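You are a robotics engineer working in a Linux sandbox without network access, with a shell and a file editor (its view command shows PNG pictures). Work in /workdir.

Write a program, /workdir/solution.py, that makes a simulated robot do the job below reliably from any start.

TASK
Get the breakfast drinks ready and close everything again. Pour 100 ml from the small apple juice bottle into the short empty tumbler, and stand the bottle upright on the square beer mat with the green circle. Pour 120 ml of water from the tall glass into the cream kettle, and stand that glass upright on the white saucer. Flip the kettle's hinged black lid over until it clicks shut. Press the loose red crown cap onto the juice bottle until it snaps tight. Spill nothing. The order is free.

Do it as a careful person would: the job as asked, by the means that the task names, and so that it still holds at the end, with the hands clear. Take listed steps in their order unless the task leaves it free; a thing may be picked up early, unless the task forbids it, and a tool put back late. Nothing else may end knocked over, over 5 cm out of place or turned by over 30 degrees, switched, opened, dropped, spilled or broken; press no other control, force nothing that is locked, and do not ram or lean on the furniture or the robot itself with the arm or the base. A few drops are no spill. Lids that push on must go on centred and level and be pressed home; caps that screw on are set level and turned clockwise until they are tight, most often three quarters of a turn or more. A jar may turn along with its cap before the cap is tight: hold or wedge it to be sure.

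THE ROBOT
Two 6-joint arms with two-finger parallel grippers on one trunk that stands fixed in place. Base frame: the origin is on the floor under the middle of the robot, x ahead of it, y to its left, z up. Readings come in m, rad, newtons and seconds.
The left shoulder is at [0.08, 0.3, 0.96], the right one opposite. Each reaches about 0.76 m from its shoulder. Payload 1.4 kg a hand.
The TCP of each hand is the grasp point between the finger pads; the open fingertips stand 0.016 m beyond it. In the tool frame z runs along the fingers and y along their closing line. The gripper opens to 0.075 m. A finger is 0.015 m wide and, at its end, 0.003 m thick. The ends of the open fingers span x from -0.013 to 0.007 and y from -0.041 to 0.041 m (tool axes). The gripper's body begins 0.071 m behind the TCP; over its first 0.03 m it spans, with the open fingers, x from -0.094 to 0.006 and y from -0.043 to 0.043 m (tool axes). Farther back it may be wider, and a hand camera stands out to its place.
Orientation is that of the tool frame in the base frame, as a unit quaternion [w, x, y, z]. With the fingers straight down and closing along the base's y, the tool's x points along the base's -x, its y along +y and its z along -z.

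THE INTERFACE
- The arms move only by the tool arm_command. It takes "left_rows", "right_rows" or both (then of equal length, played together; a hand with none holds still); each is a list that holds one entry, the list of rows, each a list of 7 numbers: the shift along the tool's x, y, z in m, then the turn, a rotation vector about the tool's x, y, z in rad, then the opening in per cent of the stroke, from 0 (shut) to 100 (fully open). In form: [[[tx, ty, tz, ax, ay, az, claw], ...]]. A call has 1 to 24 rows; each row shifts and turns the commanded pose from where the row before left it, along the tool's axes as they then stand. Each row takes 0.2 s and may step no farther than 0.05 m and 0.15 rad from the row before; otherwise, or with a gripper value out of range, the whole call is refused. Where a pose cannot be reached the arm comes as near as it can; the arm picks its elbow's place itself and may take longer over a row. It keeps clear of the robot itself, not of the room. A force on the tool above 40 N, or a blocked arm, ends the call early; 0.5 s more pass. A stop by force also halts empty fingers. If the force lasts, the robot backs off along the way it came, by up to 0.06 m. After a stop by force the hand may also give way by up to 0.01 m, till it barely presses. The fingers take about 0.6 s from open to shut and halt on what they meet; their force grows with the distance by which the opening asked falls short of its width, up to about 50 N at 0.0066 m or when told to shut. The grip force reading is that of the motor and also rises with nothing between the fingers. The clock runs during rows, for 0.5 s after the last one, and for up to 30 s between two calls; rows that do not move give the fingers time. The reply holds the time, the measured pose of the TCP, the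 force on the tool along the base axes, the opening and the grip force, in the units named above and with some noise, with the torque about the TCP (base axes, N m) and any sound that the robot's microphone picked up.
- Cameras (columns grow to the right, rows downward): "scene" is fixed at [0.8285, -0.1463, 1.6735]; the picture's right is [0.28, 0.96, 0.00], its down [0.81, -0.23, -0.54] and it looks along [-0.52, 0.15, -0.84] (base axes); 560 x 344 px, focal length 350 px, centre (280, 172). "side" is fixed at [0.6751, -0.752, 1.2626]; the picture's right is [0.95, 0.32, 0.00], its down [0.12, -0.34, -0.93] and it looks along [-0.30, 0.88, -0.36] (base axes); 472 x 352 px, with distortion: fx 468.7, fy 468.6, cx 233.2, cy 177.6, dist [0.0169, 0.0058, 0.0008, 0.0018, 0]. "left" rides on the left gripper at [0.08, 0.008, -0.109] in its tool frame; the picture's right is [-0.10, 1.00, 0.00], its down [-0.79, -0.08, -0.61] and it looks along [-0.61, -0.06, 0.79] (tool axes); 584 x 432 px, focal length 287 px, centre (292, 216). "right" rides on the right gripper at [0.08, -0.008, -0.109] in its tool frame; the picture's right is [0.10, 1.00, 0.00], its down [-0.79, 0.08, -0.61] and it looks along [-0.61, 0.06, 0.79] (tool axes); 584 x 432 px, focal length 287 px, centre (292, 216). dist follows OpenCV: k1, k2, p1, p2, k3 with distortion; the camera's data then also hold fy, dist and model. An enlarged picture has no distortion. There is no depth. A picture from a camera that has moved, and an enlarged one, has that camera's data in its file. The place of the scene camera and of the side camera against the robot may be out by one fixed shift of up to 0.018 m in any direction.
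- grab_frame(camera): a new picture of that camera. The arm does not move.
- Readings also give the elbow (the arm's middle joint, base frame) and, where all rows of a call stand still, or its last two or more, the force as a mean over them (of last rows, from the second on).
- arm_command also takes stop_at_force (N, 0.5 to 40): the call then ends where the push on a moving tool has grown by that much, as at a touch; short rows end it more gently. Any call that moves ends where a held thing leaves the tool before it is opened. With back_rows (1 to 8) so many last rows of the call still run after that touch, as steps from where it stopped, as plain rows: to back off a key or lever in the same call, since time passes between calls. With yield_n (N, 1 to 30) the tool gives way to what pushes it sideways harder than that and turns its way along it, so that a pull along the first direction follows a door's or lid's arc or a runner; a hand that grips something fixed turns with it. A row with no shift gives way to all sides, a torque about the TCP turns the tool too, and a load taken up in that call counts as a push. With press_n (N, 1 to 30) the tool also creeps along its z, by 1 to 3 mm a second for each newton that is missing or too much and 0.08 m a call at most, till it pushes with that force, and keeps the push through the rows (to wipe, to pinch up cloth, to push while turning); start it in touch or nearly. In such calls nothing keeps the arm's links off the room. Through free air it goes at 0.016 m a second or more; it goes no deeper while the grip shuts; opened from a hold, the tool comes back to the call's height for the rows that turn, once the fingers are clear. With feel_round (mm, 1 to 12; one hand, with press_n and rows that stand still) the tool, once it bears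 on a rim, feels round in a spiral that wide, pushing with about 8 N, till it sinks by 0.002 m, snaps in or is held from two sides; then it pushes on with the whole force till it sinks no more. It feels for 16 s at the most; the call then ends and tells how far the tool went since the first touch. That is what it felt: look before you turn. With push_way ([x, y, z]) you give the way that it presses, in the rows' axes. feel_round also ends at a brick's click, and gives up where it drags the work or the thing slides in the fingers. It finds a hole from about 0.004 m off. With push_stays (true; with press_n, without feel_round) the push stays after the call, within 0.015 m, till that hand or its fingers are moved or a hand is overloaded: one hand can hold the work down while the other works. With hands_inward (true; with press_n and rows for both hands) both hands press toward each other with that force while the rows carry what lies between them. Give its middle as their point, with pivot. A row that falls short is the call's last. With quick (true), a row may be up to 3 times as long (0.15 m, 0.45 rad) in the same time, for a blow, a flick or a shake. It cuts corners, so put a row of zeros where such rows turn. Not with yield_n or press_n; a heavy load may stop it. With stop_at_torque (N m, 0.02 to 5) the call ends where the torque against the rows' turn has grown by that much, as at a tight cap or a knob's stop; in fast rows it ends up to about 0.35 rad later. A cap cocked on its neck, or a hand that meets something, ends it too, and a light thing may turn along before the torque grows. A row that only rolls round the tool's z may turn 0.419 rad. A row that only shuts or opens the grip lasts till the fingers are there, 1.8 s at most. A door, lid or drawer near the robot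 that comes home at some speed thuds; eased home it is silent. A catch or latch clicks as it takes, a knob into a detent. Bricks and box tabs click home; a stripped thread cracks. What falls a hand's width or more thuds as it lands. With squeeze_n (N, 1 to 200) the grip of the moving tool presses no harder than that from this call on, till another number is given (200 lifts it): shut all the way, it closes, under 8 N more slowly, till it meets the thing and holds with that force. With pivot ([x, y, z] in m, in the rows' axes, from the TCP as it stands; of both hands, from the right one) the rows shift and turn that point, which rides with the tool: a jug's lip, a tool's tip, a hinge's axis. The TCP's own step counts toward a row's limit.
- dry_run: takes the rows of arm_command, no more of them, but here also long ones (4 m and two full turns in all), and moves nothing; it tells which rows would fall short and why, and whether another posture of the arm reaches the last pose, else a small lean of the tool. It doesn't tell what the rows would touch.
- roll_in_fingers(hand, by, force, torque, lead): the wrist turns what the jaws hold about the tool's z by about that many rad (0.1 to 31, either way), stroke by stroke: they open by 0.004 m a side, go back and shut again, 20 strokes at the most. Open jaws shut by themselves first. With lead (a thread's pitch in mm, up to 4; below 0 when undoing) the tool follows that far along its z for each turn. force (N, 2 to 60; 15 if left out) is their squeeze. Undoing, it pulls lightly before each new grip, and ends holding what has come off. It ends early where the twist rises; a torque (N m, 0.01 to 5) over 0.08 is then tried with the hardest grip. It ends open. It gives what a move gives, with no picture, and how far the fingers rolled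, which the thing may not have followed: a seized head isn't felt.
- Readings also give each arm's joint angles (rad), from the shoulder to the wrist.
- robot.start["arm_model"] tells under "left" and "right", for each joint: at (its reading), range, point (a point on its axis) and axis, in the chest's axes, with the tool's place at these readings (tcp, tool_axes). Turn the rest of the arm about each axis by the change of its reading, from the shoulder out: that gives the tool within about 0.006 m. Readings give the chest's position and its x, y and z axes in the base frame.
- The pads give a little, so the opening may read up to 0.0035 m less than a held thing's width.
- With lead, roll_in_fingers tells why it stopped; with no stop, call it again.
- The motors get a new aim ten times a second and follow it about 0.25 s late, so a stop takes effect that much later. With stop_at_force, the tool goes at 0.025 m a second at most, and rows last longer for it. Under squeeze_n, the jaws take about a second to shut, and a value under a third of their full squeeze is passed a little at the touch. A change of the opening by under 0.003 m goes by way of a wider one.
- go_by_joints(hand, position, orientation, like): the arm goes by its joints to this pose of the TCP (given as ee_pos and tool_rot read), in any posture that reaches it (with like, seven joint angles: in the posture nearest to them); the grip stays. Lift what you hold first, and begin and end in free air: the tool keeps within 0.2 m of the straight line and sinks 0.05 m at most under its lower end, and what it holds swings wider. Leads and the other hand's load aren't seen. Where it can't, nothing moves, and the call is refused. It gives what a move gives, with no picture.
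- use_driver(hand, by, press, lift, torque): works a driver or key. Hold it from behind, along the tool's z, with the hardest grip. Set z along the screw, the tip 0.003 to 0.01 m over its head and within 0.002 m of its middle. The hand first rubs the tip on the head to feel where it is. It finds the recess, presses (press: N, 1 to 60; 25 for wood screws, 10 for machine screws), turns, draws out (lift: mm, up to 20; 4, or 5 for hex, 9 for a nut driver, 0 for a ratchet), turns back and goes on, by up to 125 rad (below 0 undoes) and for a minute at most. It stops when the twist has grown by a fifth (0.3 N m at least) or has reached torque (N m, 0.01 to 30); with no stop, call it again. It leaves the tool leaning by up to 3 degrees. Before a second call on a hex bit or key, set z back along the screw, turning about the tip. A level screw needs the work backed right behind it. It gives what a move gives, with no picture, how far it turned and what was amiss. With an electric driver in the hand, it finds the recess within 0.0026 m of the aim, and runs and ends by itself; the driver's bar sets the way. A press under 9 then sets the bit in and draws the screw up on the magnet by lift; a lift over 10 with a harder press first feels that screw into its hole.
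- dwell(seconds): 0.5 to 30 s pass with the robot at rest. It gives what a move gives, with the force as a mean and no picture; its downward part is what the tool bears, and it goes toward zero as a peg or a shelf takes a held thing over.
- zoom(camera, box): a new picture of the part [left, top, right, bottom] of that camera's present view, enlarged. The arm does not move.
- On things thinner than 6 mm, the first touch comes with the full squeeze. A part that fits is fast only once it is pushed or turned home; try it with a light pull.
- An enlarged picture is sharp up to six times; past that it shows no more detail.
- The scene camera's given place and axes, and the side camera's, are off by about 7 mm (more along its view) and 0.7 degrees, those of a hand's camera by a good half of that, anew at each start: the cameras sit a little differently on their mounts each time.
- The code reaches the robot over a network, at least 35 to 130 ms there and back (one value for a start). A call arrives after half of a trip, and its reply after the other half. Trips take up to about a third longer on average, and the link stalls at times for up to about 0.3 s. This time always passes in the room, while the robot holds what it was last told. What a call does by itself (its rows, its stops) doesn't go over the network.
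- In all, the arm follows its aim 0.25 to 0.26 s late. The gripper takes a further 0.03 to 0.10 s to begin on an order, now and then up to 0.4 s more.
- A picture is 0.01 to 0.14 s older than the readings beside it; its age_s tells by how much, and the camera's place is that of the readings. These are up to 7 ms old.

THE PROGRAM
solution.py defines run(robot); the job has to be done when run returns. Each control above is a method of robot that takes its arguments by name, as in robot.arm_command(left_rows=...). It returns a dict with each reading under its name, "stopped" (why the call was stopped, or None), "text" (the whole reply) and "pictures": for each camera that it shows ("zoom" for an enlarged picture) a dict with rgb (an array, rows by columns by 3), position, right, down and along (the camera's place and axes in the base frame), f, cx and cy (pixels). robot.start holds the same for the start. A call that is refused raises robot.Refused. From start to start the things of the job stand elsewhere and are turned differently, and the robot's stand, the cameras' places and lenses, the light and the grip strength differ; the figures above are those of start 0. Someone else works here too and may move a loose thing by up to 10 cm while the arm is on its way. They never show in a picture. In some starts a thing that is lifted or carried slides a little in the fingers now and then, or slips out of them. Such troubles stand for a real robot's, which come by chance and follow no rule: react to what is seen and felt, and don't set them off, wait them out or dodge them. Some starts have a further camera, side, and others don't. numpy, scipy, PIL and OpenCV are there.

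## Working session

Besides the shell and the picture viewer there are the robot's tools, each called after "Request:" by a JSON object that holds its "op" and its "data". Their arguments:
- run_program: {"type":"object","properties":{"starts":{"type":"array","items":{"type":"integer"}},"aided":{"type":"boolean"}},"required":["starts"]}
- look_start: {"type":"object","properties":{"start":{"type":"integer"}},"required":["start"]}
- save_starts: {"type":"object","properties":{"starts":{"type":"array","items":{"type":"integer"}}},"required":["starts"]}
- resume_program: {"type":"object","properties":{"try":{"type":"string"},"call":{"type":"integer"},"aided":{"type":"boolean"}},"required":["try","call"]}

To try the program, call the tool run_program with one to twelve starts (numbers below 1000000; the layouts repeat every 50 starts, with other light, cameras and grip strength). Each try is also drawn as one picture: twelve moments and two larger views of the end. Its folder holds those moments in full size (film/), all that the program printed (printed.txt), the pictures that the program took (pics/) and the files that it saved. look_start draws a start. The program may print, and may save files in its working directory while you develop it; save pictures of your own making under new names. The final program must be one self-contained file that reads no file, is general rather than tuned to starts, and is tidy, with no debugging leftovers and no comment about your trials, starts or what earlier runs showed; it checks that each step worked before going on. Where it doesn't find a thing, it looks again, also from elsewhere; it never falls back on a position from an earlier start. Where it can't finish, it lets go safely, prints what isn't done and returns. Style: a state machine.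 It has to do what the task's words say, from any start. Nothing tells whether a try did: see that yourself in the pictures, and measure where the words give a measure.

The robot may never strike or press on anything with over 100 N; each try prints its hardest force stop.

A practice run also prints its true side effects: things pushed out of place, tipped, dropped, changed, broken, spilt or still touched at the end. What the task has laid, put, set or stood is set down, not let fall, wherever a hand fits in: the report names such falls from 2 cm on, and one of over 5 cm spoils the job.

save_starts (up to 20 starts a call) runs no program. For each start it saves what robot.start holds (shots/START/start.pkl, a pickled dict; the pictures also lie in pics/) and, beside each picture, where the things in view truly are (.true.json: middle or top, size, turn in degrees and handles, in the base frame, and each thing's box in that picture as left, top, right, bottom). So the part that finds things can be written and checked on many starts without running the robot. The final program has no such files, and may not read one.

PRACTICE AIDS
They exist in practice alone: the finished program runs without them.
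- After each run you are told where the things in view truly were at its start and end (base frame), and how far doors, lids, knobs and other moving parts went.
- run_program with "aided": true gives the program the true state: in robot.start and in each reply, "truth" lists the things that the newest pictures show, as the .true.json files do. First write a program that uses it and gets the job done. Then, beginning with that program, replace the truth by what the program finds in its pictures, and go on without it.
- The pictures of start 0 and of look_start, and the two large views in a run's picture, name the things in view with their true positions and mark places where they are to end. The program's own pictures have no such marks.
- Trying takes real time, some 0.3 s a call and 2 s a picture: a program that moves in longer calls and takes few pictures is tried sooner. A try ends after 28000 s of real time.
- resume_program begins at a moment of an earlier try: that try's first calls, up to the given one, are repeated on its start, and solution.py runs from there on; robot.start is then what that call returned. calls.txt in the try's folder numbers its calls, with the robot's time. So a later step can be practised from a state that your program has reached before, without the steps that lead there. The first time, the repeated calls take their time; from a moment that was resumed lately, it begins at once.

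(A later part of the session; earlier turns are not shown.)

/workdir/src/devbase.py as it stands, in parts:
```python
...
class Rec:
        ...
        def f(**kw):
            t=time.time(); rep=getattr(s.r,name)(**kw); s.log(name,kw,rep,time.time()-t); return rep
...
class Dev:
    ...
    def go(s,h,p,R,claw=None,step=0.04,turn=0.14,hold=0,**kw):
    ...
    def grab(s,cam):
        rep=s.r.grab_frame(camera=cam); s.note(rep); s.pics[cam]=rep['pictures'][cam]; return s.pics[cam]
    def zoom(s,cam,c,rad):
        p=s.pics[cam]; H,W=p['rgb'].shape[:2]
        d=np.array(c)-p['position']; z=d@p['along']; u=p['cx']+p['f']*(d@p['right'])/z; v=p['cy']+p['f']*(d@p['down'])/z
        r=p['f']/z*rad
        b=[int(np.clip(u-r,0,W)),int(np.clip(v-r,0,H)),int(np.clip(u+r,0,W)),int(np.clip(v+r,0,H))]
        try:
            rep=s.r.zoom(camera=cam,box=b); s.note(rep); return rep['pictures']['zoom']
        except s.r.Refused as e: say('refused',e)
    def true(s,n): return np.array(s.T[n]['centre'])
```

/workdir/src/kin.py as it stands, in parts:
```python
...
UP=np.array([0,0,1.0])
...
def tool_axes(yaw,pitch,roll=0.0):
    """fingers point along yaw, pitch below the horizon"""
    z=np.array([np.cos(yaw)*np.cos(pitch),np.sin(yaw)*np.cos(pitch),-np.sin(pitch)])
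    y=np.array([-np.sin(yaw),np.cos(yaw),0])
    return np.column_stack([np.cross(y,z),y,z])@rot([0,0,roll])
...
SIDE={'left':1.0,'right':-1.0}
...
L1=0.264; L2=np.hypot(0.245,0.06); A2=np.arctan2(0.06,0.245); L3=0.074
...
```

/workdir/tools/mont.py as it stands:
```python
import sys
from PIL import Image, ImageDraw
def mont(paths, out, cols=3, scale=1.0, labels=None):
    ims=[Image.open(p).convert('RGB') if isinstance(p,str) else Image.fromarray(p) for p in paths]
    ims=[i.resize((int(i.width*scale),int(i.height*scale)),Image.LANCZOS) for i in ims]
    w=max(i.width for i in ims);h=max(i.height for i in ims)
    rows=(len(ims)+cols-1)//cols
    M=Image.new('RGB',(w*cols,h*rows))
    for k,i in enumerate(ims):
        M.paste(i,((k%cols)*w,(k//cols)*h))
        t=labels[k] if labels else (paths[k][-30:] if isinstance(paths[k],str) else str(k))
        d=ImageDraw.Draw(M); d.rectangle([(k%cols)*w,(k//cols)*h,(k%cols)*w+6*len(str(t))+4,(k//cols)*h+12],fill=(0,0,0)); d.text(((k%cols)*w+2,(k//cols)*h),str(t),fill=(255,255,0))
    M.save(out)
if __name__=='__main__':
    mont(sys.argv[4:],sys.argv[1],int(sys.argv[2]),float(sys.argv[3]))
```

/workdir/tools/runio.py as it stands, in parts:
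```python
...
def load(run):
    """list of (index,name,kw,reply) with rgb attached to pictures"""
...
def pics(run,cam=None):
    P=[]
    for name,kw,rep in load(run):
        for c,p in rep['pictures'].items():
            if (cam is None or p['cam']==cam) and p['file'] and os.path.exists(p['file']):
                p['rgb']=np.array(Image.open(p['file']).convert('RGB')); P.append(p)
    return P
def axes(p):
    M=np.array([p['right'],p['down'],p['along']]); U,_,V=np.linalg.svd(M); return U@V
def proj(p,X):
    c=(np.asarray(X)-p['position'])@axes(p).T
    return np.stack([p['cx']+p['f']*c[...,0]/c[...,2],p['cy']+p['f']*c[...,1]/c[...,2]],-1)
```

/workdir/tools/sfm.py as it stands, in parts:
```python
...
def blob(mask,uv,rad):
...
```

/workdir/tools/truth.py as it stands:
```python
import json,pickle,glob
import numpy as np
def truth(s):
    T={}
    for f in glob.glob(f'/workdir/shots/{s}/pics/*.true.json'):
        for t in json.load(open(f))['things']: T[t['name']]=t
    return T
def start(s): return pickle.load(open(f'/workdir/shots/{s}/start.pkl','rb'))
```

```bash
cd /workdir; cat >> src/kin.py <<'E'
def chain(hand,q):
    """joint points, joint axes, tool place and axes"""
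    s=SIDE[hand]
    def ry(a): c,n=np.cos(a),np.sin(a); return np.array([[c,0,n],[0,1,0],[-n,0,c]])
    def rz(a): c,n=np.cos(a),np.sin(a); return np.array([[c,-n,0],[n,c,0],[0,0,1]])
    def rx(a): c,n=np.cos(a),np.sin(a); return np.array([[1,0,0],[0,c,-n],[0,n,c]])
    base=np.array([0.06,0.3*s,0.96]); B=rz(-s*q[0])
    sh=base+B[:,0]*0.02
    el=sh+B@ry(q[1])[:,2]*L1
    wr=el+B@ry(q[1]+q[3]-A2)[:,2]*L2
    P=B@ry(q[1]+q[3]+q[4]); W=wr+P[:,2]*L3
    Y=P@rx(-s*(q[5]-np.pi/2)); R=Y@rz(-s*q[6])
    return np.array([base,sh,el,wr,W,W]),np.array([-s*UP,B[:,1],B[:,1],B[:,1],-s*P[:,0],-s*Y[:,2]]),W+R@np.array([0.044,0,0.1663]),R
E
cat > tools/sfm2.py <<'E'
from runio import *; from kin import *; from sfm import blob
from scipy.optimize import least_squares
np.set_printoptions(precision=2,suppress=True,linewidth=200)
def data(run):
    fn='/workdir/view/m_%s.pkl'%run
    if os.path.exists(fn): return pickle.load(open(fn,'rb'))
    P=[p for p in pics(run) if p['cam'] in('left','right') and not p['zoom']]
    T={t['name']:t for t in load(run)[0][2]['truth']}
    sift=cv2.SIFT_create(1500,contrastThreshold=0.02,enable_precise_upscale=True)
    mask=np.full((432,584),255,np.uint8)
    cv2.fillPoly(mask,[np.array([(60,432),(65,310),(200,160),(235,160),(235,300),(345,300),(345,160),(385,160),(530,310),(530,432)])],0)
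    F=[sift.detectAndCompute(cv2.cvtColor(p['rgb'],cv2.COLOR_RGB2GRAY),mask) for p in P]
    K=[np.array([k.pt for k in f[0]])+0.5 for f in F]
    def rays(p,uv): 
        d=np.c_[(uv-[p['cx'],p['cy']])/p['f'],np.ones(len(uv))]; return d/np.linalg.norm(d,axis=1)[:,None]
    bf=cv2.BFMatcher(); M=[]
    for i in range(len(P)):
        for j in range(i):
            m=[a for a,b in bf.knnMatch(F[i][1],F[j][1],k=2) if a.distance<0.7*b.distance]
            if len(m)<20: continue
            a=rays(P[i],K[i][[x.queryIdx for x in m]]); b=rays(P[j],K[j][[x.trainIdx for x in m]])
            E,inl=cv2.findEssentialMat(a[:,:2]/a[:,2:],b[:,:2]/b[:,2:],np.eye(3),cv2.RANSAC,0.999,1.0/287)
            if inl is None or inl.sum()<20: continue
            inl=inl.ravel()>0; M+=[(i,j,*x,*y) for x,y in zip(a[inl],b[inl])]
    obs=[]
    for i,p in enumerate(P):
        im=p['rgb'].astype(float); r,g,b=im[...,0],im[...,1],im[...,2]
        for n,rad,mk,z in (('crown cap',0.015,(r>1.9*g)&(r>1.9*b)&(r>60),0.750),('beer mat',0.036,(g>r+12)&(g>b+25),0.749)):
            X=np.array([*T[n]['centre'][:2],z]); dist=(X-p['position'])@p['along']
            if dist<0.05: continue
            uv=blob(mk,proj(p,X),rad*p['f']/dist)
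            if uv is not None: obs.append((i,*X,*uv,rad if n=='beer mat' else 0.012))
        del p['rgb']
    pickle.dump((P,np.array(M),np.array(obs)),open(fn,'wb')); return data(run)
def gravity(h,q):
    pts,ax,p,R=chain(h,q)
    coms=[(pts[1]+pts[2])/2,(pts[2]+pts[3])/2,pts[4],pts[4]+R[:,2]*0.03,pts[4]+R@[0.005,0,0.09]]; m=[1.2,1.0,0.4,0.35,0.7]
    return np.array([0]+[sum(ax[j]@np.cross(coms[k]-pts[j],[0,0,-9.8*m[k]]) for k in range(j-1,5)) for j in range(1,6)])
def solve(run,mode):
    P,M,obs=data(run); I=M[:,0].astype(int);Jx=M[:,1].astype(int); oi=obs[:,0].astype(int)
    R0=np.array([axes(p) for p in P]); C0=np.array([p['position'] for p in P])
    G=[];names=[]
    for p in P:
        h=p['cam'];q=np.array(p['state'][h+'_joint angles']); pts,ax,tp,R=chain(h,q)
        Jc=np.r_[np.cross(ax,p['position']-pts).T,ax.T]
        Mt=np.zeros((6,6));Mt[:3,:3]=R;Mt[3:,3:]=R
        g=gravity(h,q)
        B=[Jc*0.05,Mt*[.004,.004,.004,.007,.007,.007]]
        if 'c' in mode: B.append((Jc*g*[.005,.005,.005,.03,.03,.03])[:,1:])
        if 'b' in mode: B.append((Jc*np.tanh(g/0.05)*0.01)[:,1:])
        B=np.hstack(B); G.append(np.hstack([B,0*B] if h=='left' else [0*B,B]))
    G=np.array(G); n0=G.shape[2]
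    if 'f' in mode:
        E=np.zeros((len(P),6,6*len(P)))
        for i in range(len(P)): E[i,:,6*i:6*i+6]=np.diag([.002]*3+[.007]*3)
        G=np.concatenate([G,E],2)
    th=np.linspace(0,2*np.pi,24,endpoint=False); ring=np.c_[np.cos(th),np.sin(th),0*th]
    def res(x):
        R=R0@Rot.from_rotvec(-x[:,3:]).as_matrix(); C=C0+x[:,:3]
        A=np.einsum('ni,nij->nj',M[:,2:5],R[I]);B=np.einsum('ni,nij->nj',M[:,5:8],R[Jx]);t=C[I]-C[Jx]
        n1=np.cross(t,B); n2=np.cross(t,A)
        e=(A*n1).sum(1)/np.sqrt((n1**2).sum(1)+(n2**2).sum(1)+1e-12)*287/0.5
        c=np.einsum('nkj,nij->nki',obs[:,None,1:4]+obs[:,6,None,None]*ring-C[oi][:,None],R[oi]); u=[292,216]+286.9*c[...,:2]/c[...,2:]
        return np.r_[e,(((u.max(1)+u.min(1))/2-obs[:,4:6])/0.3).ravel()]
    z=np.zeros(G.shape[2])
    for fs in (100,50,30,20,10,10,5,5,3,3,2,2,1.5,1.5,1.5,1.5,1.5,1.5,1.5):
        x=G@z; r=res(x); Jp=np.zeros((len(r),len(P),6))
        for i in range(len(P)):
            pass
        # each residual depends on at most two pictures: differentiate per picture in two colourings
        J=np.zeros((len(r),len(z)))
        for k in range(6):
            for i in range(len(P)):
                y=x.copy(); y[i,k]+=1e-6; Jp[:,i,k]=(res(y)-r)/1e-6
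        J=Jp.reshape(len(r),-1)@G.reshape(-1,len(z))
        w=1/(1+(r/fs)**2); w[len(M):]=1/(1+(r[len(M):]/fs/3)**2); H=J.T@(J*w[:,None])+np.eye(len(z)); z=z-np.linalg.solve(H,J.T@(w*r)+z)
    r=res(G@z); print(run,mode,len(M),'epi med px',np.median(abs(r[:len(M)]))*.5,'obs med px',np.median(abs(r[len(M):]))*.3)
    for k,h in enumerate(('left','right')):
        y=z[k*n0//2:(k+1)*n0//2]; print(' ',h,'off deg',np.degrees(y[:6]*.05),'mount mm',y[6:9]*4,np.degrees(y[9:12]*.007),'rest',y[12:])
    if 'f' in mode: print('  free rms',(z[n0:].reshape(-1,6)*([2]*3+[.4]*3)).std(0))
    return P,G@z
if __name__=='__main__':
    for run in sys.argv[2:]:
        for mode in sys.argv[1].split(','): solve(run,mode)
E
cd tools; (OMP_NUM_THREADS=1 timeout 550 python3 sfm2.py o,cb,cbf 005_start7 > /tmp/a.txt &  OMP_NUM_THREADS=1 timeout 550 python3 sfm2.py o,cb,cbf 005_start0 005_start2 > /tmp/b.txt; wait); cat /tmp/a.txt /tmp/b.txt
```

```text
005_start7 o 4652 epi med px 0.5523989866574098 obs med px 0.4082105079326493
  left off deg [ 0.49  0.79  0.04 -2.39 -0.   -3.38] mount mm [  7.33  -1.15 -14.32] [-0.1  -0.8   0.13] rest []
  right off deg [-0.43  1.26 -0.61 -0.52 -0.64 -2.54] mount mm [  5.71   3.27 -13.13] [ 0.14 -0.32 -0.1 ] rest []
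005_start7 cb 4652 epi med px 0.41606809338764494 obs med px 0.27013907021524375
  left off deg [ 0.67  0.42 -0.27 -1.65  0.15 -3.19] mount mm [  4.03   0.24 -13.88] [ 0.14 -0.58  0.03] rest [ 0.34 -0.02 -0.   -0.12  0.18  0.41 -0.02 -0.5   0.14  1.04]
  right off deg [-0.4   1.54 -4.83  1.99 -0.55 -2.5 ] mount mm [ 4.16  1.51 -7.55] [-0.09 -0.19 -0.04] rest [-0.03  1.19 -0.1   0.98  0.06  0.6  -0.34  0.14 -0.13  0.55]
005_start7 cbf 4652 epi med px 0.3530751375350695 obs med px 0.3171795291666939
  left off deg [ 0.22  3.45 -5.73  5.67 -0.61 -2.49] mount mm [-2.26  1.8   0.16] [-0.22 -0.25  0.01] rest [-0.97 -0.92 -0.3  -1.02  0.25  0.42 -0.4  -2.72  1.32  1.6 ]
  right off deg [-0.81  0.32  0.99 -1.36 -1.77 -3.18] mount mm [-0.34  5.49  8.7 ] [ 0.75  0.1  -0.18] rest [ 0.67 -1.44  0.98  0.43 -0.04 -0.25  0.07 -0.09  0.08 -0.23]
  free rms [2.11 4.42 8.37 0.65 0.68 0.3 ]
005_start0 o 2302 epi med px 0.5192342054737957 obs med px 0.4133120995365118
  left off deg [-3.17  1.19 -2.94  5.25  0.55  1.45] mount mm [  4.81 -14.08   1.03] [-1.75 -0.36  0.29] rest []
  right off deg [ 0.26  1.28 -0.84 -0.04  1.26 -2.24] mount mm [  3.12   1.59 -12.99] [ 0.17  0.1  -0.07] rest []
005_start0 cb 2302 epi med px 0.4286697786067889 obs med px 0.34961528673485454
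  left off deg [-3.29  2.61 -9.22  7.14  0.8   0.41] mount mm [  7.89 -14.02  -2.  ] [-1.47 -0.58  0.3 ] rest [-0.31  2.06 -0.25  0.37  0.44  0.46 -0.64  1.85  0.17  2.74]
  right off deg [ 0.4   2.05 -5.13  2.09  1.48 -2.16] mount mm [ 3.47  0.45 -7.57] [-0.03  0.07 -0.05] rest [-0.06  1.2  -0.05  1.33  0.08  0.59 -0.36  0.15 -0.3   0.6 ]
005_start0 cbf 2302 epi med px 0.37330699472409856 obs med px 0.27847105706225506
  left off deg [-1.38 -0.01 -1.25  4.02  0.23  0.23] mount mm [-0.41 -1.52  5.53] [-1.37  0.09  0.02] rest [-0.43 -0.71  0.48  0.23  0.08  0.41 -0.09  0.94  0.29  0.5 ]
  right off deg [ -1.07  11.43 -11.74   8.5   -0.55  -2.81] mount mm [-10.16   4.68  -0.23] [ 1.18  1.44 -0.14] rest [-0.7  -1.35 -0.34  3.55  0.04 -2.33 -0.82  0.59  0.11  0.24]
  free rms [ 3.32  5.05 11.08  0.51  0.71  0.5 ]
005_start2 o 2718 epi med px 0.7084671427869428 obs med px 0.5723530498384761
  left off deg [-1.62  0.11  0.8  -1.56 -2.69  1.03] mount mm [ 5.64  4.66 -2.9 ] [-0.16 -0.61 -0.15] rest []
  right off deg [-1.61  3.88 -3.26  1.21 -2.35  1.3 ] mount mm [ 5.49 12.82 -7.91] [ 1.01 -0.16 -0.33] rest []
005_start2 cb 2718 epi med px 0.529068556512297 obs med px 0.5425718456449502
  left off deg [-1.52 -0.99  2.11 -3.29 -2.44  0.96] mount mm [ 5.82  3.21 -8.42] [ 0.01 -0.63 -0.1 ] rest [ 0.28  0.16  0.07 -0.57  0.15  0.58  0.15  1.01  0.25  0.87]
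  right off deg [-1.37  4.5  -7.88  3.27 -2.15  1.51] mount mm [ 3.2  10.65  4.54] [ 0.61  0.08 -0.2 ] rest [-0.26  1.62 -0.15  1.3  -0.12  0.69 -0.55  0.23 -0.39 -0.83]
005_start2 cbf 2718 epi med px 0.3680644342192339 obs med px 0.24168687748100126
  left off deg [-0.92 -0.6  -0.66 -1.14 -1.57  1.97] mount mm [ 8.07  2.18 -2.1 ] [ 0.23 -0.69 -0.07] rest [ 0.19  0.77  0.24 -0.15  0.2   0.34 -0.05  0.48  0.54  1.29]
  right off deg [-0.17  1.54 -1.59  0.04 -1.34  1.59] mount mm [7.58 5.07 6.8 ] [ 0.17  0.56 -0.09] rest [ 1.5  -2.04  1.4   0.39 -0.18 -0.41 -0.11  0.    0.49 -1.08]
  free rms [2.46 3.3  8.4  0.48 0.6  0.25]
```

```bash
cd /workdir; cat > src/exp3.py <<'E'
def run(robot):
    D=Dev(robot)
    D.go('right',[0.25,-0.42,1.08],tool_axes(-0.3,1.1))
    D.go('left',[0.50,0.30,1.12],tool_axes(0,0.0))
    D.grab('side'); D.grab('scene')
    D.zoom('side',[0.38,0.30,1.15],0.16)
    D.zoom('side',[0.30,0.30,1.15],0.3)
    D.go('left',[0.50,0.30,1.16],tool_axes(0,0.0,np.pi/2))
    D.zoom('side',[0.38,0.30,1.15],0.16)
    D.go('left',[0.50,0.30,1.16],tool_axes(0,0.0,np.pi/2),claw=0,hold=3)
    D.zoom('side',[0.38,0.30,1.15],0.16)
    D.grab('left')
    D.go('left',[0.25,0.42,1.08],tool_axes(0.3,1.1),claw=100)
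    for n,r in (('apple juice bottle',.11),('highball glass',.09),('whisky tumbler',.06),('left saucer',.06),('kettle lid',.09),('kettle',.13)):
        D.zoom('side',D.true(n),r); D.zoom('scene',D.true(n),r)
E
cat src/kin.py src/devbase.py src/exp3.py > solution.py
python3 - <<'E'
import sys; sys.path[:0]=['tools','src']
from truth import *
for s in range(35):
    p=start(s)['pictures']['side']; print(s,np.round(p['position'],2),p['f'],end=' | ')
E
```

```text
0 [ 0.68 -0.75  1.26] 468.7 | 1 [0.68 2.08 1.38] 468.7 | 2 [-0.23  1.03  1.16] 468.7 | 3 [1.07 0.51 1.19] 382.8 | 4 [0.94 0.79 1.15] 378.7 | 5 [0.84 1.08 1.27] 468.7 | 6 [1.18 0.31 1.32] 366.9 | 7 [0.81 0.67 1.31] 382.4 | 8 [0.99 0.61 1.1 ] 418.5 | 9 [0.97 0.67 1.27] 373.3 | 10 [1.13 0.92 1.2 ] 468.7 | 11 [0.54 1.63 1.24] 468.7 | 12 [1.09 0.53 1.3 ] 415.4 | 13 [0.99 0.74 1.11] 410.4 | 14 [ 1.09 -0.36  1.23] 448.6 | 15 [1.14 0.45 1.34] 401.8 | 16 [ 0.89 -0.53  1.3 ] 468.7 | 17 [1.07 0.99 1.33] 468.7 | 18 [ 0.93 -1.43  1.39] 468.7 | 19 [0.61 1.11 1.36] 468.7 | 20 [0.46 0.88 1.14] 367.3 | 21 [1.02 1.09 1.2 ] 468.7 | 22 [0.92 1.49 1.23] 468.7 | 23 [1.03 0.54 1.14] 415.0 | 24 [ 1.01 -0.89  1.35] 468.7 | 25 [0.95 0.63 1.2 ] 417.7 | 26 [0.95 0.6  1.17] 381.9 | 27 [0.93 0.58 1.2 ] 398.4 | 28 [0.96 1.06 1.42] 468.7 | 29 [0.89 0.6  1.28] 379.9 | 30 [0.79 1.13 1.18] 468.7 | 31 [-0.37  1.99  1.36] 468.7 | 32 [0.01 0.73 1.19] 468.7 | 33 [1.15 0.55 1.21] 393.4 | 34 [0.87 0.66 1.18] 398.1 | 
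```

Request:
{"op": "run_program", "data": {"starts": [11,1,5], "aided": true}}

```text
start 11: the program ran to its end; ended at 16 s after 24 calls; force stops 0; side effects: none; picture: runs/006_start11/film.png
truly, at the start (base frame, m): apple juice bottle middle [0.638, 0.044, 0.841], turned 31.0 degrees; whisky tumbler middle [0.649, 0.308, 0.79], turned -167.0 degrees; beer mat middle [0.405, 0.301, 0.747], turned 19.0 degrees; highball glass middle [0.461, 0.061, 0.821], turned 103.0 degrees; kettle middle [0.6, -0.177, 0.844], turned -11.0 degrees; left saucer middle [0.331, -0.001, 0.753], turned 154.0 degrees; kettle lid middle [0.621, -0.181, 1.002], turned to 81.8 degrees (shut 0.0, open 82.0); crown cap middle [0.35, 0.11, 0.75], turned 90.0 degrees; kettle switch middle [0.604, -0.277, 0.768], turned to 0.0 degrees (shut 0.0, open 14.0); table menu middle [0.82, 0.19, 0.816], turned -90.0 degrees
truly, at the end (base frame, m): apple juice bottle middle [0.638, 0.044, 0.841], turned 31.0 degrees; whisky tumbler middle [0.649, 0.308, 0.79], turned -167.0 degrees; beer mat middle [0.405, 0.301, 0.747], turned 19.0 degrees; highball glass middle [0.461, 0.061, 0.821], turned 103.0 degrees; kettle middle [0.6, -0.177, 0.844], turned -11.0 degrees; left saucer middle [0.331, -0.001, 0.753], turned 154.0 degrees; kettle lid middle [0.621, -0.181, 1.002], turned to 81.8 degrees (shut 0.0, open 82.0)
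truly, parts that move: kettle lid turns from 0 (shut) to 82 (open) degrees: 81.8 at the start, 81.8 to 81.8 on the way, 81.8 at the end; kettle switch turns from 0 (shut) to 14 (open) degrees: 0 at the start, 0 to 0 on the way, 0 at the end

start 1: the program ran to its end; ended at 16 s after 24 calls; force stops 0; side effects: none; picture: runs/006_start1/film.png
truly, at the start (base frame, m): apple juice bottle middle [0.444, 0.188, 0.841], turned -75.0 degrees; whisky tumbler middle [0.571, 0.162, 0.79], turned 123.0 degrees; beer mat middle [0.416, 0.303, 0.747], turned -80.0 degrees; highball glass middle [0.545, 0.047, 0.821], turned -138.0 degrees; kettle middle [0.553, -0.143, 0.844], turned 23.0 degrees; left saucer middle [0.281, -0.187, 0.753], turned -2.0 degrees; kettle lid middle [0.573, -0.134, 1.002], turned to 81.8 degrees (shut 0.0, open 82.0); crown cap middle [0.3, 0.11, 0.75], turned 90.0 degrees; kettle switch middle [0.613, -0.222, 0.768], turned to 0.0 degrees (shut 0.0, open 14.0); table menu middle [0.77, 0.19, 0.816], turned -90.0 degrees
truly, at the end (base frame, m): apple juice bottle middle [0.444, 0.188, 0.841], turned -75.0 degrees; whisky tumbler middle [0.571, 0.162, 0.79], turned 123.0 degrees; beer mat middle [0.416, 0.303, 0.747], turned -80.0 degrees; highball glass middle [0.545, 0.047, 0.821], turned -138.0 degrees; kettle middle [0.553, -0.143, 0.844], turned 23.0 degrees; left saucer middle [0.281, -0.187, 0.753], turned -2.0 degrees; kettle lid middle [0.573, -0.134, 1.002], turned to 81.8 degrees (shut 0.0, open 82.0); crown cap middle [0.3, 0.11, 0.75], turned 90.0 degrees
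truly, parts that move: kettle lid turns from 0 (shut) to 82 (open) degrees: 81.8 at the start, 81.8 to 81.8 on the way, 81.8 at the end; kettle switch turns from 0 (shut) to 14 (open) degrees: 0 at the start, 0 to 0 on the way, 0 at the end

start 5: the program ran to its end; ended at 17 s after 24 calls; force stops 0; side effects: none; picture: runs/006_start5/film.png
truly, at the start (base frame, m): apple juice bottle middle [0.667, 0.086, 0.841], turned 19.0 degrees; whisky tumbler middle [0.694, 0.211, 0.79], turned -106.0 degrees; beer mat middle [0.486, 0.241, 0.747], turned -104.0 degrees; highball glass middle [0.537, 0.128, 0.821], turned 74.0 degrees; kettle middle [0.621, -0.121, 0.844], turned 128.0 degrees; left saucer middle [0.322, -0.082, 0.753], turned 18.0 degrees; kettle lid middle [0.607, -0.104, 1.002], turned to 81.8 degrees (shut 0.0, open 82.0); crown cap middle [0.35, 0.11, 0.75], turned 90.0 degrees; kettle switch middle [0.683, -0.043, 0.768], turned to 0.0 degrees (shut 0.0, open 14.0); table menu middle [0.82, 0.19, 0.816], turned -90.0 degrees
truly, at the end (base frame, m): apple juice bottle middle [0.667, 0.086, 0.841], turned 19.0 degrees; whisky tumbler middle [0.694, 0.211, 0.79], turned -106.0 degrees; beer mat middle [0.486, 0.241, 0.747], turned -104.0 degrees; highball glass middle [0.537, 0.128, 0.821], turned 74.0 degrees; kettle middle [0.621, -0.121, 0.844], turned 128.0 degrees; left saucer middle [0.322, -0.082, 0.753], turned 18.0 degrees; kettle lid middle [0.607, -0.104, 1.002], turned to 81.8 degrees (shut 0.0, open 82.0)
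truly, parts that move: kettle lid turns from 0 (shut) to 82 (open) degrees: 81.8 at the start, 81.8 to 81.8 on the way, 81.8 at the end; kettle switch turns from 0 (shut) to 14 (open) degrees: 0 at the start, 0 to 0 on the way, 0 at the end
```

```bash
cd /workdir; python3 tools/mont.py view/a.png 3 1.1 $(ls runs/006_start11/pics/*.png | sed -n '7,11p;12p;14p;16p;18p;20p;22p;23p')
```

```text
(no output)
```

View /workdir/view/a.png

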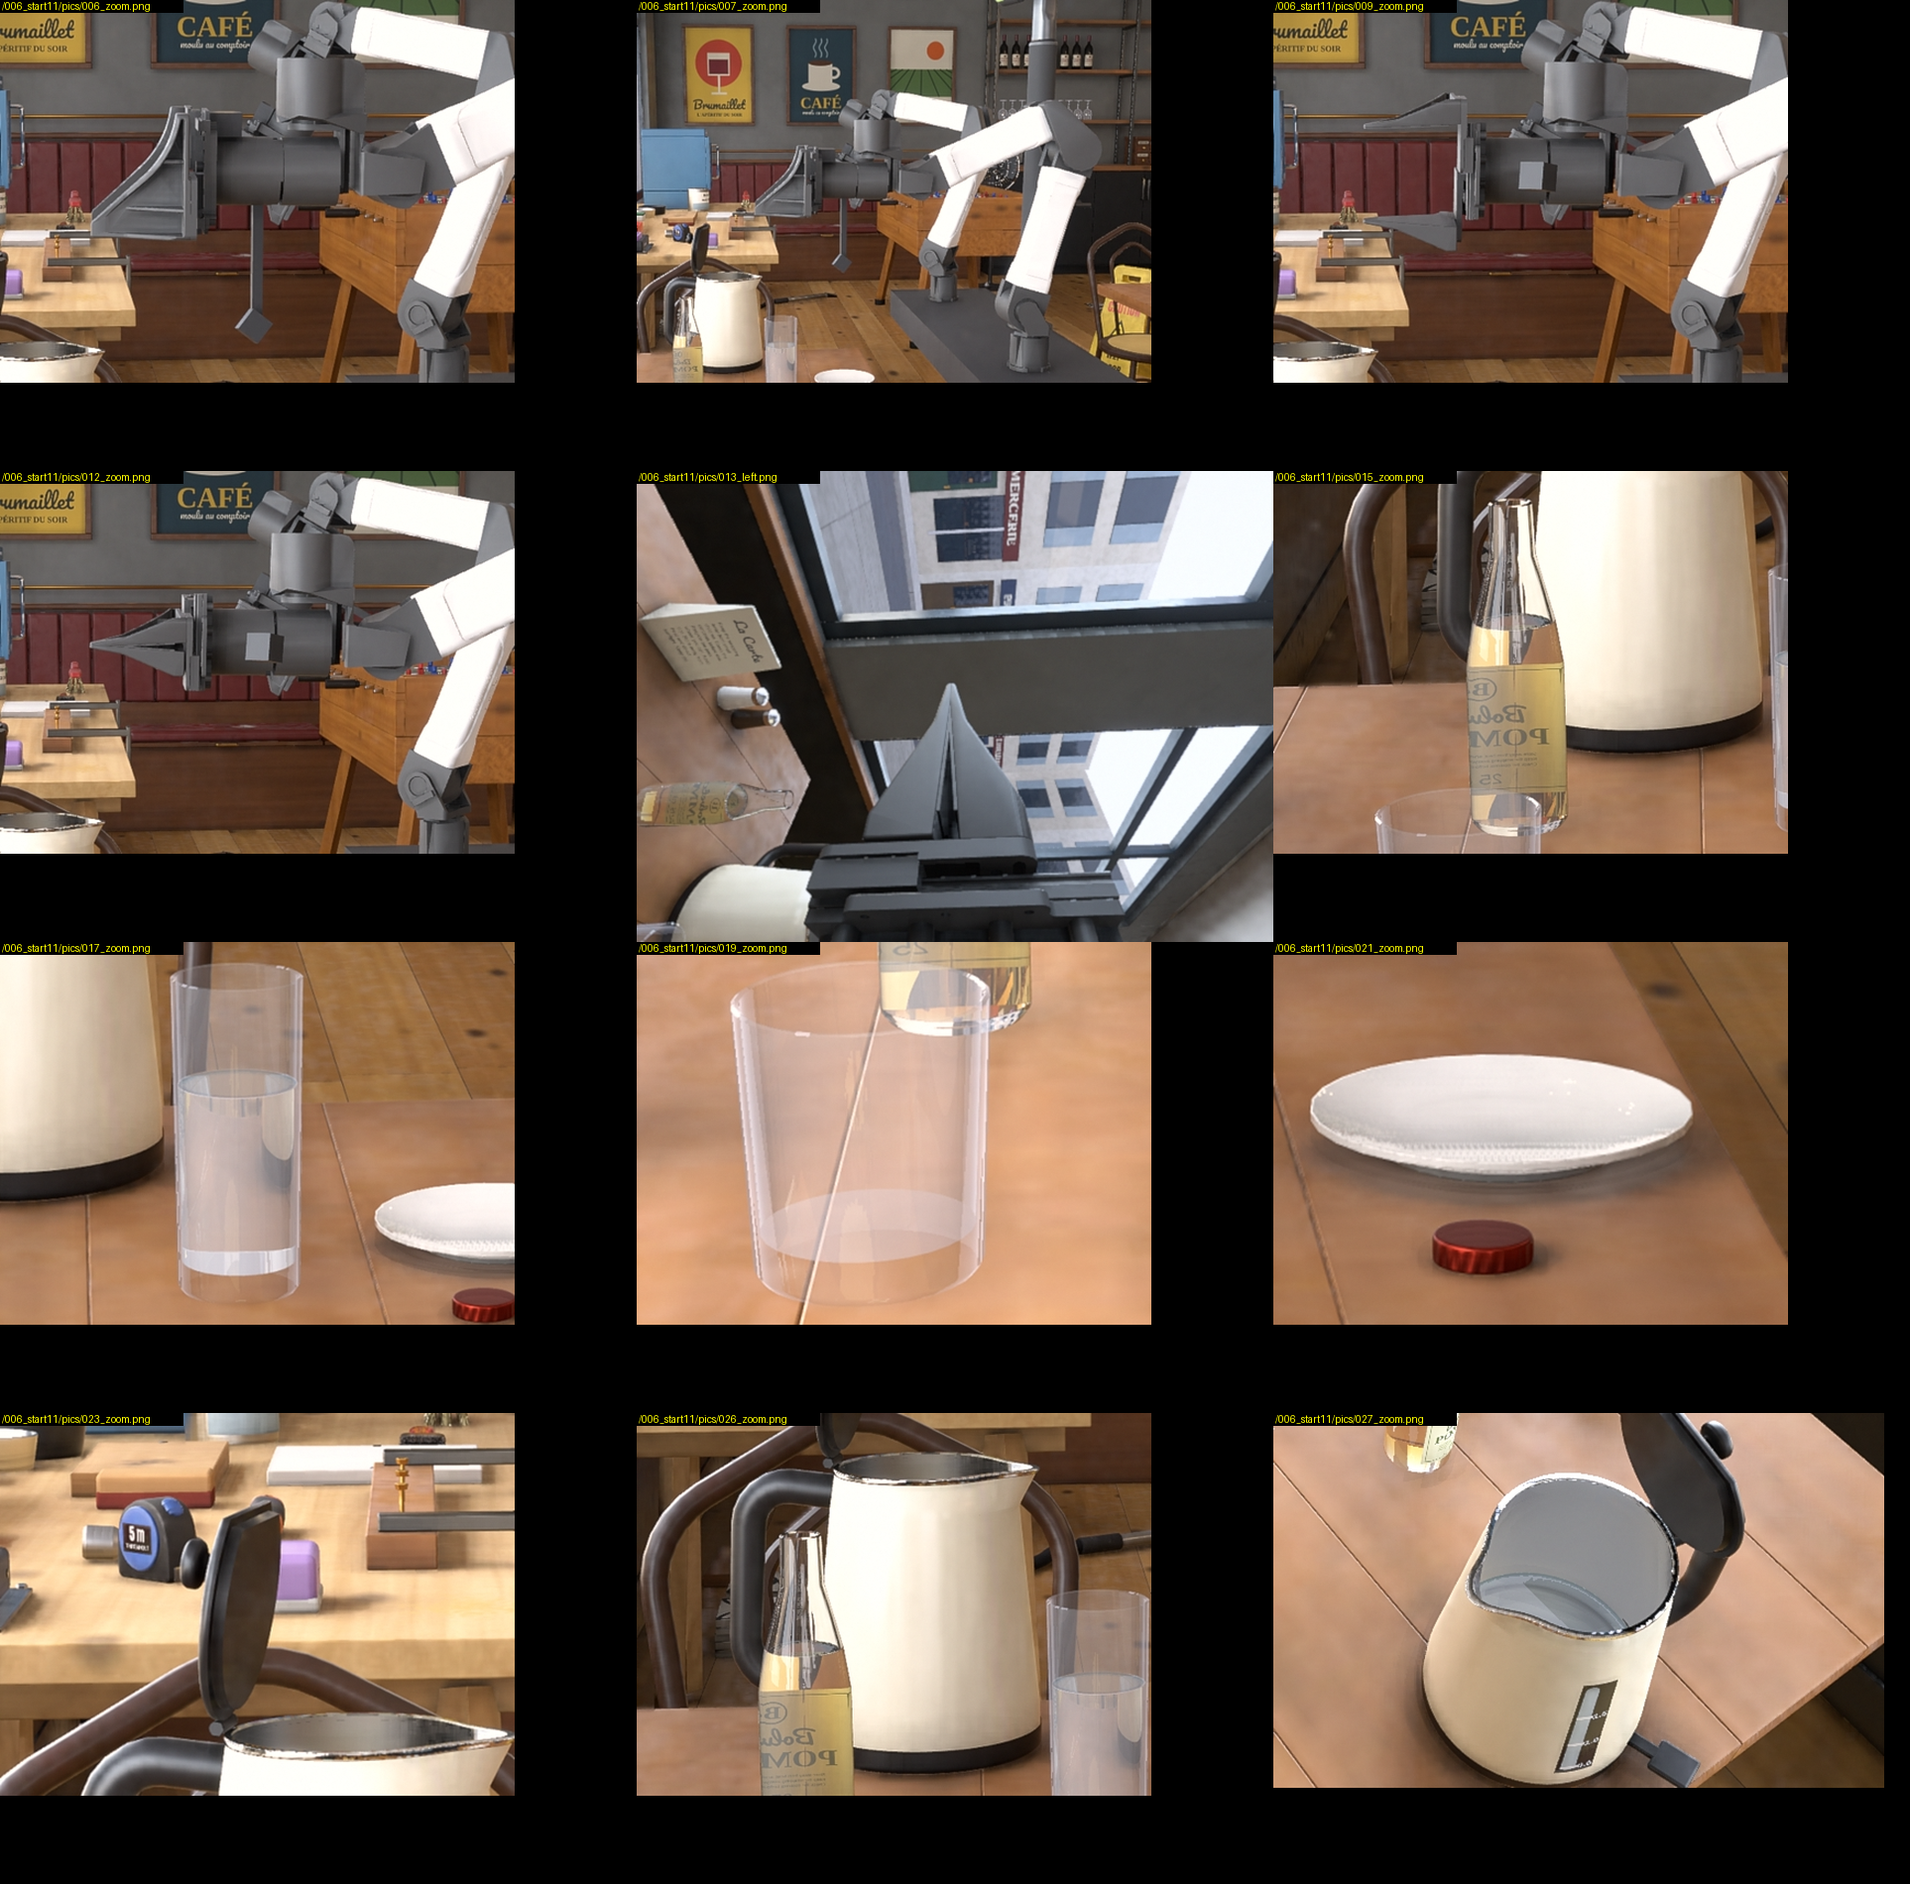

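```bash
cd /workdir; cat > src/a_geometry.py <<'E'
import itertools

import cv2
import numpy as np
from scipy import ndimage
from scipy.spatial.transform import Rotation

# ---------------------------------------------------------------------------------------------------------------
# Poses are 4 x 4 matrices in the base frame; most helpers also take stacks of them.
# ---------------------------------------------------------------------------------------------------------------

UP = np.array([0.0, 0.0, 1.0])
TABLE_Z = 0.746
rad = np.radians


def unit(v):
    v = np.asarray(v, float)
    return v / np.maximum(np.linalg.norm(v, axis=-1, keepdims=True), 1e-12)


def heading(angle):
    angle = np.asarray(angle, float)
    return np.stack([np.cos(angle), np.sin(angle), np.zeros_like(angle)], -1)


def bearing(v):
    return np.arctan2(v[..., 1], v[..., 0])


def wrap(angle):
    return (angle + np.pi) % (2 * np.pi) - np.pi


def rot(vector):
    vector = np.asarray(vector, float)
    return Rotation.from_rotvec(vector.reshape(-1, 3)).as_matrix().reshape(vector.shape + (3,))


def rotvec(matrix):
    return Rotation.from_matrix(matrix.reshape(-1, 3, 3)).as_rotvec().reshape(matrix.shape[:-1])


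def rot_about(axis, angle):
    """Rotation about the coordinate axis 0, 1 or 2."""
    angle = np.asarray(angle, float)
    out = np.zeros(angle.shape + (3, 3))
    i, j = (axis + 1) % 3, (axis + 2) % 3
    out[..., axis, axis] = 1
    out[..., i, i] = out[..., j, j] = np.cos(angle)
    out[..., j, i] = np.sin(angle)
    out[..., i, j] = -np.sin(angle)
    return out


def pose(place=(0, 0, 0), axes=np.eye(3)):
    place = np.asarray(place, float)
    out = np.zeros(np.broadcast_shapes(place.shape[:-1], axes.shape[:-2]) + (4, 4))
    out[..., :3, :3], out[..., :3, 3], out[..., 3, 3] = axes, place, 1
    return out


def shifted(frame, by):
    return pose(frame[..., :3, 3] + by, frame[..., :3, :3])


def apply(frame, points):
    """Points (n, 3) given in a frame, or in each of a stack of frames, in the parent's axes."""
    return np.asarray(points, float) @ np.swapaxes(frame[..., :3, :3], -1, -2) + frame[..., None, :3, 3]


def tool_axes(yaw, pitch, roll=0.0):
    """Tool axes with the fingers pointing along yaw and by pitch below the horizon."""
    return rot_about(2, yaw) @ rot_about(1, np.asarray(pitch) + np.pi / 2) @ rot_about(2, roll)


def gap_between(a, b):
    """Distance and angle between poses."""
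    cosine = ((a[..., :3, :3] * b[..., :3, :3]).sum((-1, -2)) - 1) / 2
    return np.linalg.norm(a[..., :3, 3] - b[..., :3, 3], axis=-1), np.arccos(np.clip(cosine, -1, 1))


def blend(a, b, share):
    share = np.asarray(share, float)[..., None]
    turn = rotvec(np.swapaxes(a[..., :3, :3], -1, -2) @ b[..., :3, :3])
    return pose(a[..., :3, 3] + share * (b[..., :3, 3] - a[..., :3, 3]), a[..., :3, :3] @ rot(share * turn))


def densify(path, step=0.02, turn=0.12):
    out = [np.asarray(path[:1])]
    for a, b in zip(path[:-1], path[1:]):
        distance, angle = gap_between(a, b)
        count = max(1, int(np.ceil(max(distance / step, angle / turn))))
        out.append(blend(a, b, np.arange(1, count + 1) / count))
    return np.concatenate(out)


# ---------------------------------------------------------------------------------------------------------------
# The arms. Angles: base yaw, shoulder, elbow, wrist pitch, wrist yaw, roll, with the same signs for both arms.
# ---------------------------------------------------------------------------------------------------------------

SIDE = {"left": 1.0, "right": -1.0}
UPPER_ARM, FOREARM, FOREARM_BEND, WRIST_LINK = 0.264, 0.2522, 0.2402, 0.074
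WRIST_TO_TCP = np.array([0.044, 0.0, 0.1663])
JOINT_LOW = np.array([-1.9, -1.536, 0.035, -1.536, -1.536, -2.06])
JOINT_HIGH = np.array([1.9, 2.06, 3.05, 1.536, 1.536, 2.06])
STROKE = 0.075
FINGER_END = 0.016


def arm_base(hand):
    return np.array([0.06, 0.3 * SIDE[hand], 0.96])


def inverse_kinematics(hand, tool):
    """Joint angles for tool poses, and the slack (rad) to the nearest limit, below zero where out of reach."""
    axes = tool[..., :3, :3]
    wrist = tool[..., :3, 3] - axes @ WRIST_TO_TCP - arm_base(hand)
    yaw, radius = bearing(wrist), np.hypot(wrist[..., 0], wrist[..., 1])
    local = rot_about(2, -yaw) @ axes
    sideways = np.arcsin(np.clip(local[..., 1, 2], -1, 1))
    pitch = np.pi / 2 + np.arctan2(-local[..., 2, 2], local[..., 0, 2])
    pitch = np.where(pitch < -0.5, pitch + 2 * np.pi, pitch)
    out, up = radius - 0.02 - WRIST_LINK * np.sin(pitch), wrist[..., 2] - WRIST_LINK * np.cos(pitch)
    cosine = (out ** 2 + up ** 2 - UPPER_ARM ** 2 - FOREARM ** 2) / (2 * UPPER_ARM * FOREARM)
    bend = np.arccos(np.clip(cosine, -1, 1))
    shoulder = np.arctan2(out, up) - np.arctan2(FOREARM * np.sin(bend), UPPER_ARM + FOREARM * np.cos(bend))
    elbow = bend + FOREARM_BEND
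    rest = rot_about(0, sideways) @ rot_about(1, -pitch) @ local
    joints = np.stack([yaw, shoulder, elbow, pitch - shoulder - elbow, sideways, bearing(rest[..., :, 0])], -1)
    slack = np.minimum(joints - JOINT_LOW, JOINT_HIGH - joints).min(-1)
    slack = np.minimum.reduce([slack, (0.97 - cosine) * 2, (radius - 0.07) * 5, 1.4 - np.abs(sideways)])
    return joints, slack


def links(hand, joints):
    """Shoulder and elbow places, the frame of the wrist link, and the tool pose."""
    plane = rot_about(2, joints[..., 0])
    upper, fore, pitch = np.moveaxis(np.cumsum(joints[..., 1:4], -1), -1, 0)
    shoulder = arm_base(hand) + 0.02 * plane[..., 0]
    elbow = shoulder + UPPER_ARM * (plane @ rot_about(1, upper))[..., 2]
    wrist = pose(elbow + FOREARM * (plane @ rot_about(1, fore - FOREARM_BEND))[..., 2], plane @ rot_about(1, pitch))
    axes = wrist[..., :3, :3] @ rot_about(0, -joints[..., 4]) @ rot_about(2, joints[..., 5])
    return shoulder, elbow, wrist, pose(wrist[..., :3, 3] + WRIST_LINK * wrist[..., :3, 2] + axes @ WRIST_TO_TCP, axes)


def finger_balls(width):
    """Balls (x, y, z, radius) in the tool frame that cover both fingers; the two tips come first."""
    finger = np.array([[-0.002, 0.001, 0.008, 0.009], [-0.006, 0.003, -0.008, 0.012], [-0.010, 0.006, -0.028, 0.017],
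                       [-0.010, 0.011, -0.055, 0.019], [-0.040, 0.010, -0.056, 0.018], [-0.076, 0.009, -0.069, 0.019]])
    finger[:, 1] += width / 2
    return np.stack([finger, finger * [1, -1, 1, 1]], 1).reshape(-1, 4)


HAND_BALLS = np.array([[x, y, -0.085, 0.018] for x in (-0.011, -0.044, -0.077) for y in (-0.028, 0.0, 0.028)]
                      + [[-0.044, 0, z, 0.033] for z in (-0.115, -0.145, -0.175)]
                      + [[x, 0, -0.123, 0.011] for x in (0.0, 0.02, 0.04, 0.06)] + [[0.083, 0, -0.121, 0.022]])
WRIST_BALLS = np.array([[-0.066, 0, 0.07, 0.046], [-0.03, 0, 0.03, 0.036], [0, 0, 0, 0.046]])


def arm_balls(hand, joints, on_tool):
    """Centres and radii of the balls that cover what rides on the tool, the wrist, the forearm and the elbow."""
    _, elbow, wrist, tool = links(hand, joints)
    shares = np.linspace(0, 0.8, 5)[:, None]
    forearm = elbow[..., None, :] * (1 - shares) + wrist[..., None, :3, 3] * shares
    centres = np.concatenate([apply(tool, on_tool[:, :3]), apply(wrist, WRIST_BALLS[:, :3]), forearm], -2)
    return centres, np.concatenate([on_tool[:, 3], WRIST_BALLS[:, 3], np.full(len(shares), 0.052)])
E
cat > tools/overlay.py <<'E'
from runio import *
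def sil(p,base,prof):
    prof=np.array(prof,float); h=np.linspace(prof[0,0],prof[-1,0],80); r=np.interp(h,prof[:,0],prof[:,1]); s=np.gradient(r,h)
    d=p['position']-base; rho=np.hypot(d[0],d[1]); a=np.arctan2(d[1],d[0]); c=(r+s*(d[2]-h))/rho
    ok=abs(c)<1; out=[]
    for sg in (1,-1):
        f=a+sg*np.arccos(c[ok]); out.append(proj(p,base+np.c_[r[ok]*np.cos(f),r[ok]*np.sin(f),h[ok]]))
    return np.vstack(out)
def ring(p,base,h,r):
    t=np.linspace(0,2*np.pi,60); return proj(p,base+np.c_[r*np.cos(t),r*np.sin(t),0*t+h])
def unwarp(p,base,H,R,k=5,shift=(0,0)):
    """picture resampled on the vertical plane through the axis, k px per mm, with a 10 mm grid"""
    d=p['position']-base; e=np.cross([0,0,1],d); e/=np.linalg.norm(e)
    hh=np.arange(H+15,-20,-1/k)/1000; rr=np.arange(-R,R,1/k)/1000
    X=base+hh[:,None,None]*[0,0,1]+rr[None,:,None]*e
    uv=(proj(p,X)+shift-0.5).astype(np.float32)
    im=cv2.remap(p['rgb'],uv[...,0],uv[...,1],cv2.INTER_CUBIC)
    for h in range(0,H+1,10):
        y=int((H+15-h)*k); cv2.line(im,(0,y),(12,y),(0,255,0),1); cv2.putText(im,str(h),(14,y+4),0,0.35,(0,255,0),1)
    for r in range(-R//10*10,R,10): cv2.line(im,(int((r+R)*k),0),(int((r+R)*k),10 if r else 25),(0,255,0),1)
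    return im
E
python3 - <<'E'
import sys; sys.path[:0]=['tools','src']
from overlay import *
L=load('006_start11'); print([ (n,len(r.get('truth') or [])) for n,k,r in L])
P=[p for p in pics('006_start11','side') if p['zoom']]
T={t['name']:t for t in L[0][2]['truth']}
ims=[]
for p,n,H,R,sh in zip(P[4:7],('apple juice bottle','highball glass','whisky tumbler'),(190,150,90),(45,45,55),((0,0),)*3):
    im=unwarp(p,np.array([*T[n]['centre'][:2],0.746]),H,R+15,4); print(p['f'],np.linalg.norm(p['position']-T[n]['centre']))
    ims.append(np.pad(im,((900-im.shape[0],0),(0,0),(0,0))))
Image.fromarray(np.hstack(ims)).save('view/a.png')
E
```

```text
[('start', 10), ('arm_command', 9), ('arm_command', 8), ('grab_frame', 8), ('grab_frame', 8), ('zoom', 8), ('zoom', 8), ('arm_command', 7), ('zoom', 7), ('arm_command', 7), ('zoom', 7), ('grab_frame', 7), ('arm_command', 7), ('zoom', 7), ('zoom', 7), ('zoom', 7), ('zoom', 7), ('zoom', 7), ('zoom', 7), ('zoom', 7), ('zoom', 7), ('zoom', 7), ('zoom', 7), ('zoom', 7), ('zoom', 7)]
2571.1 1.634353235992758
3166.0 1.6215606988330715
4013.6 1.3967899269396238
```

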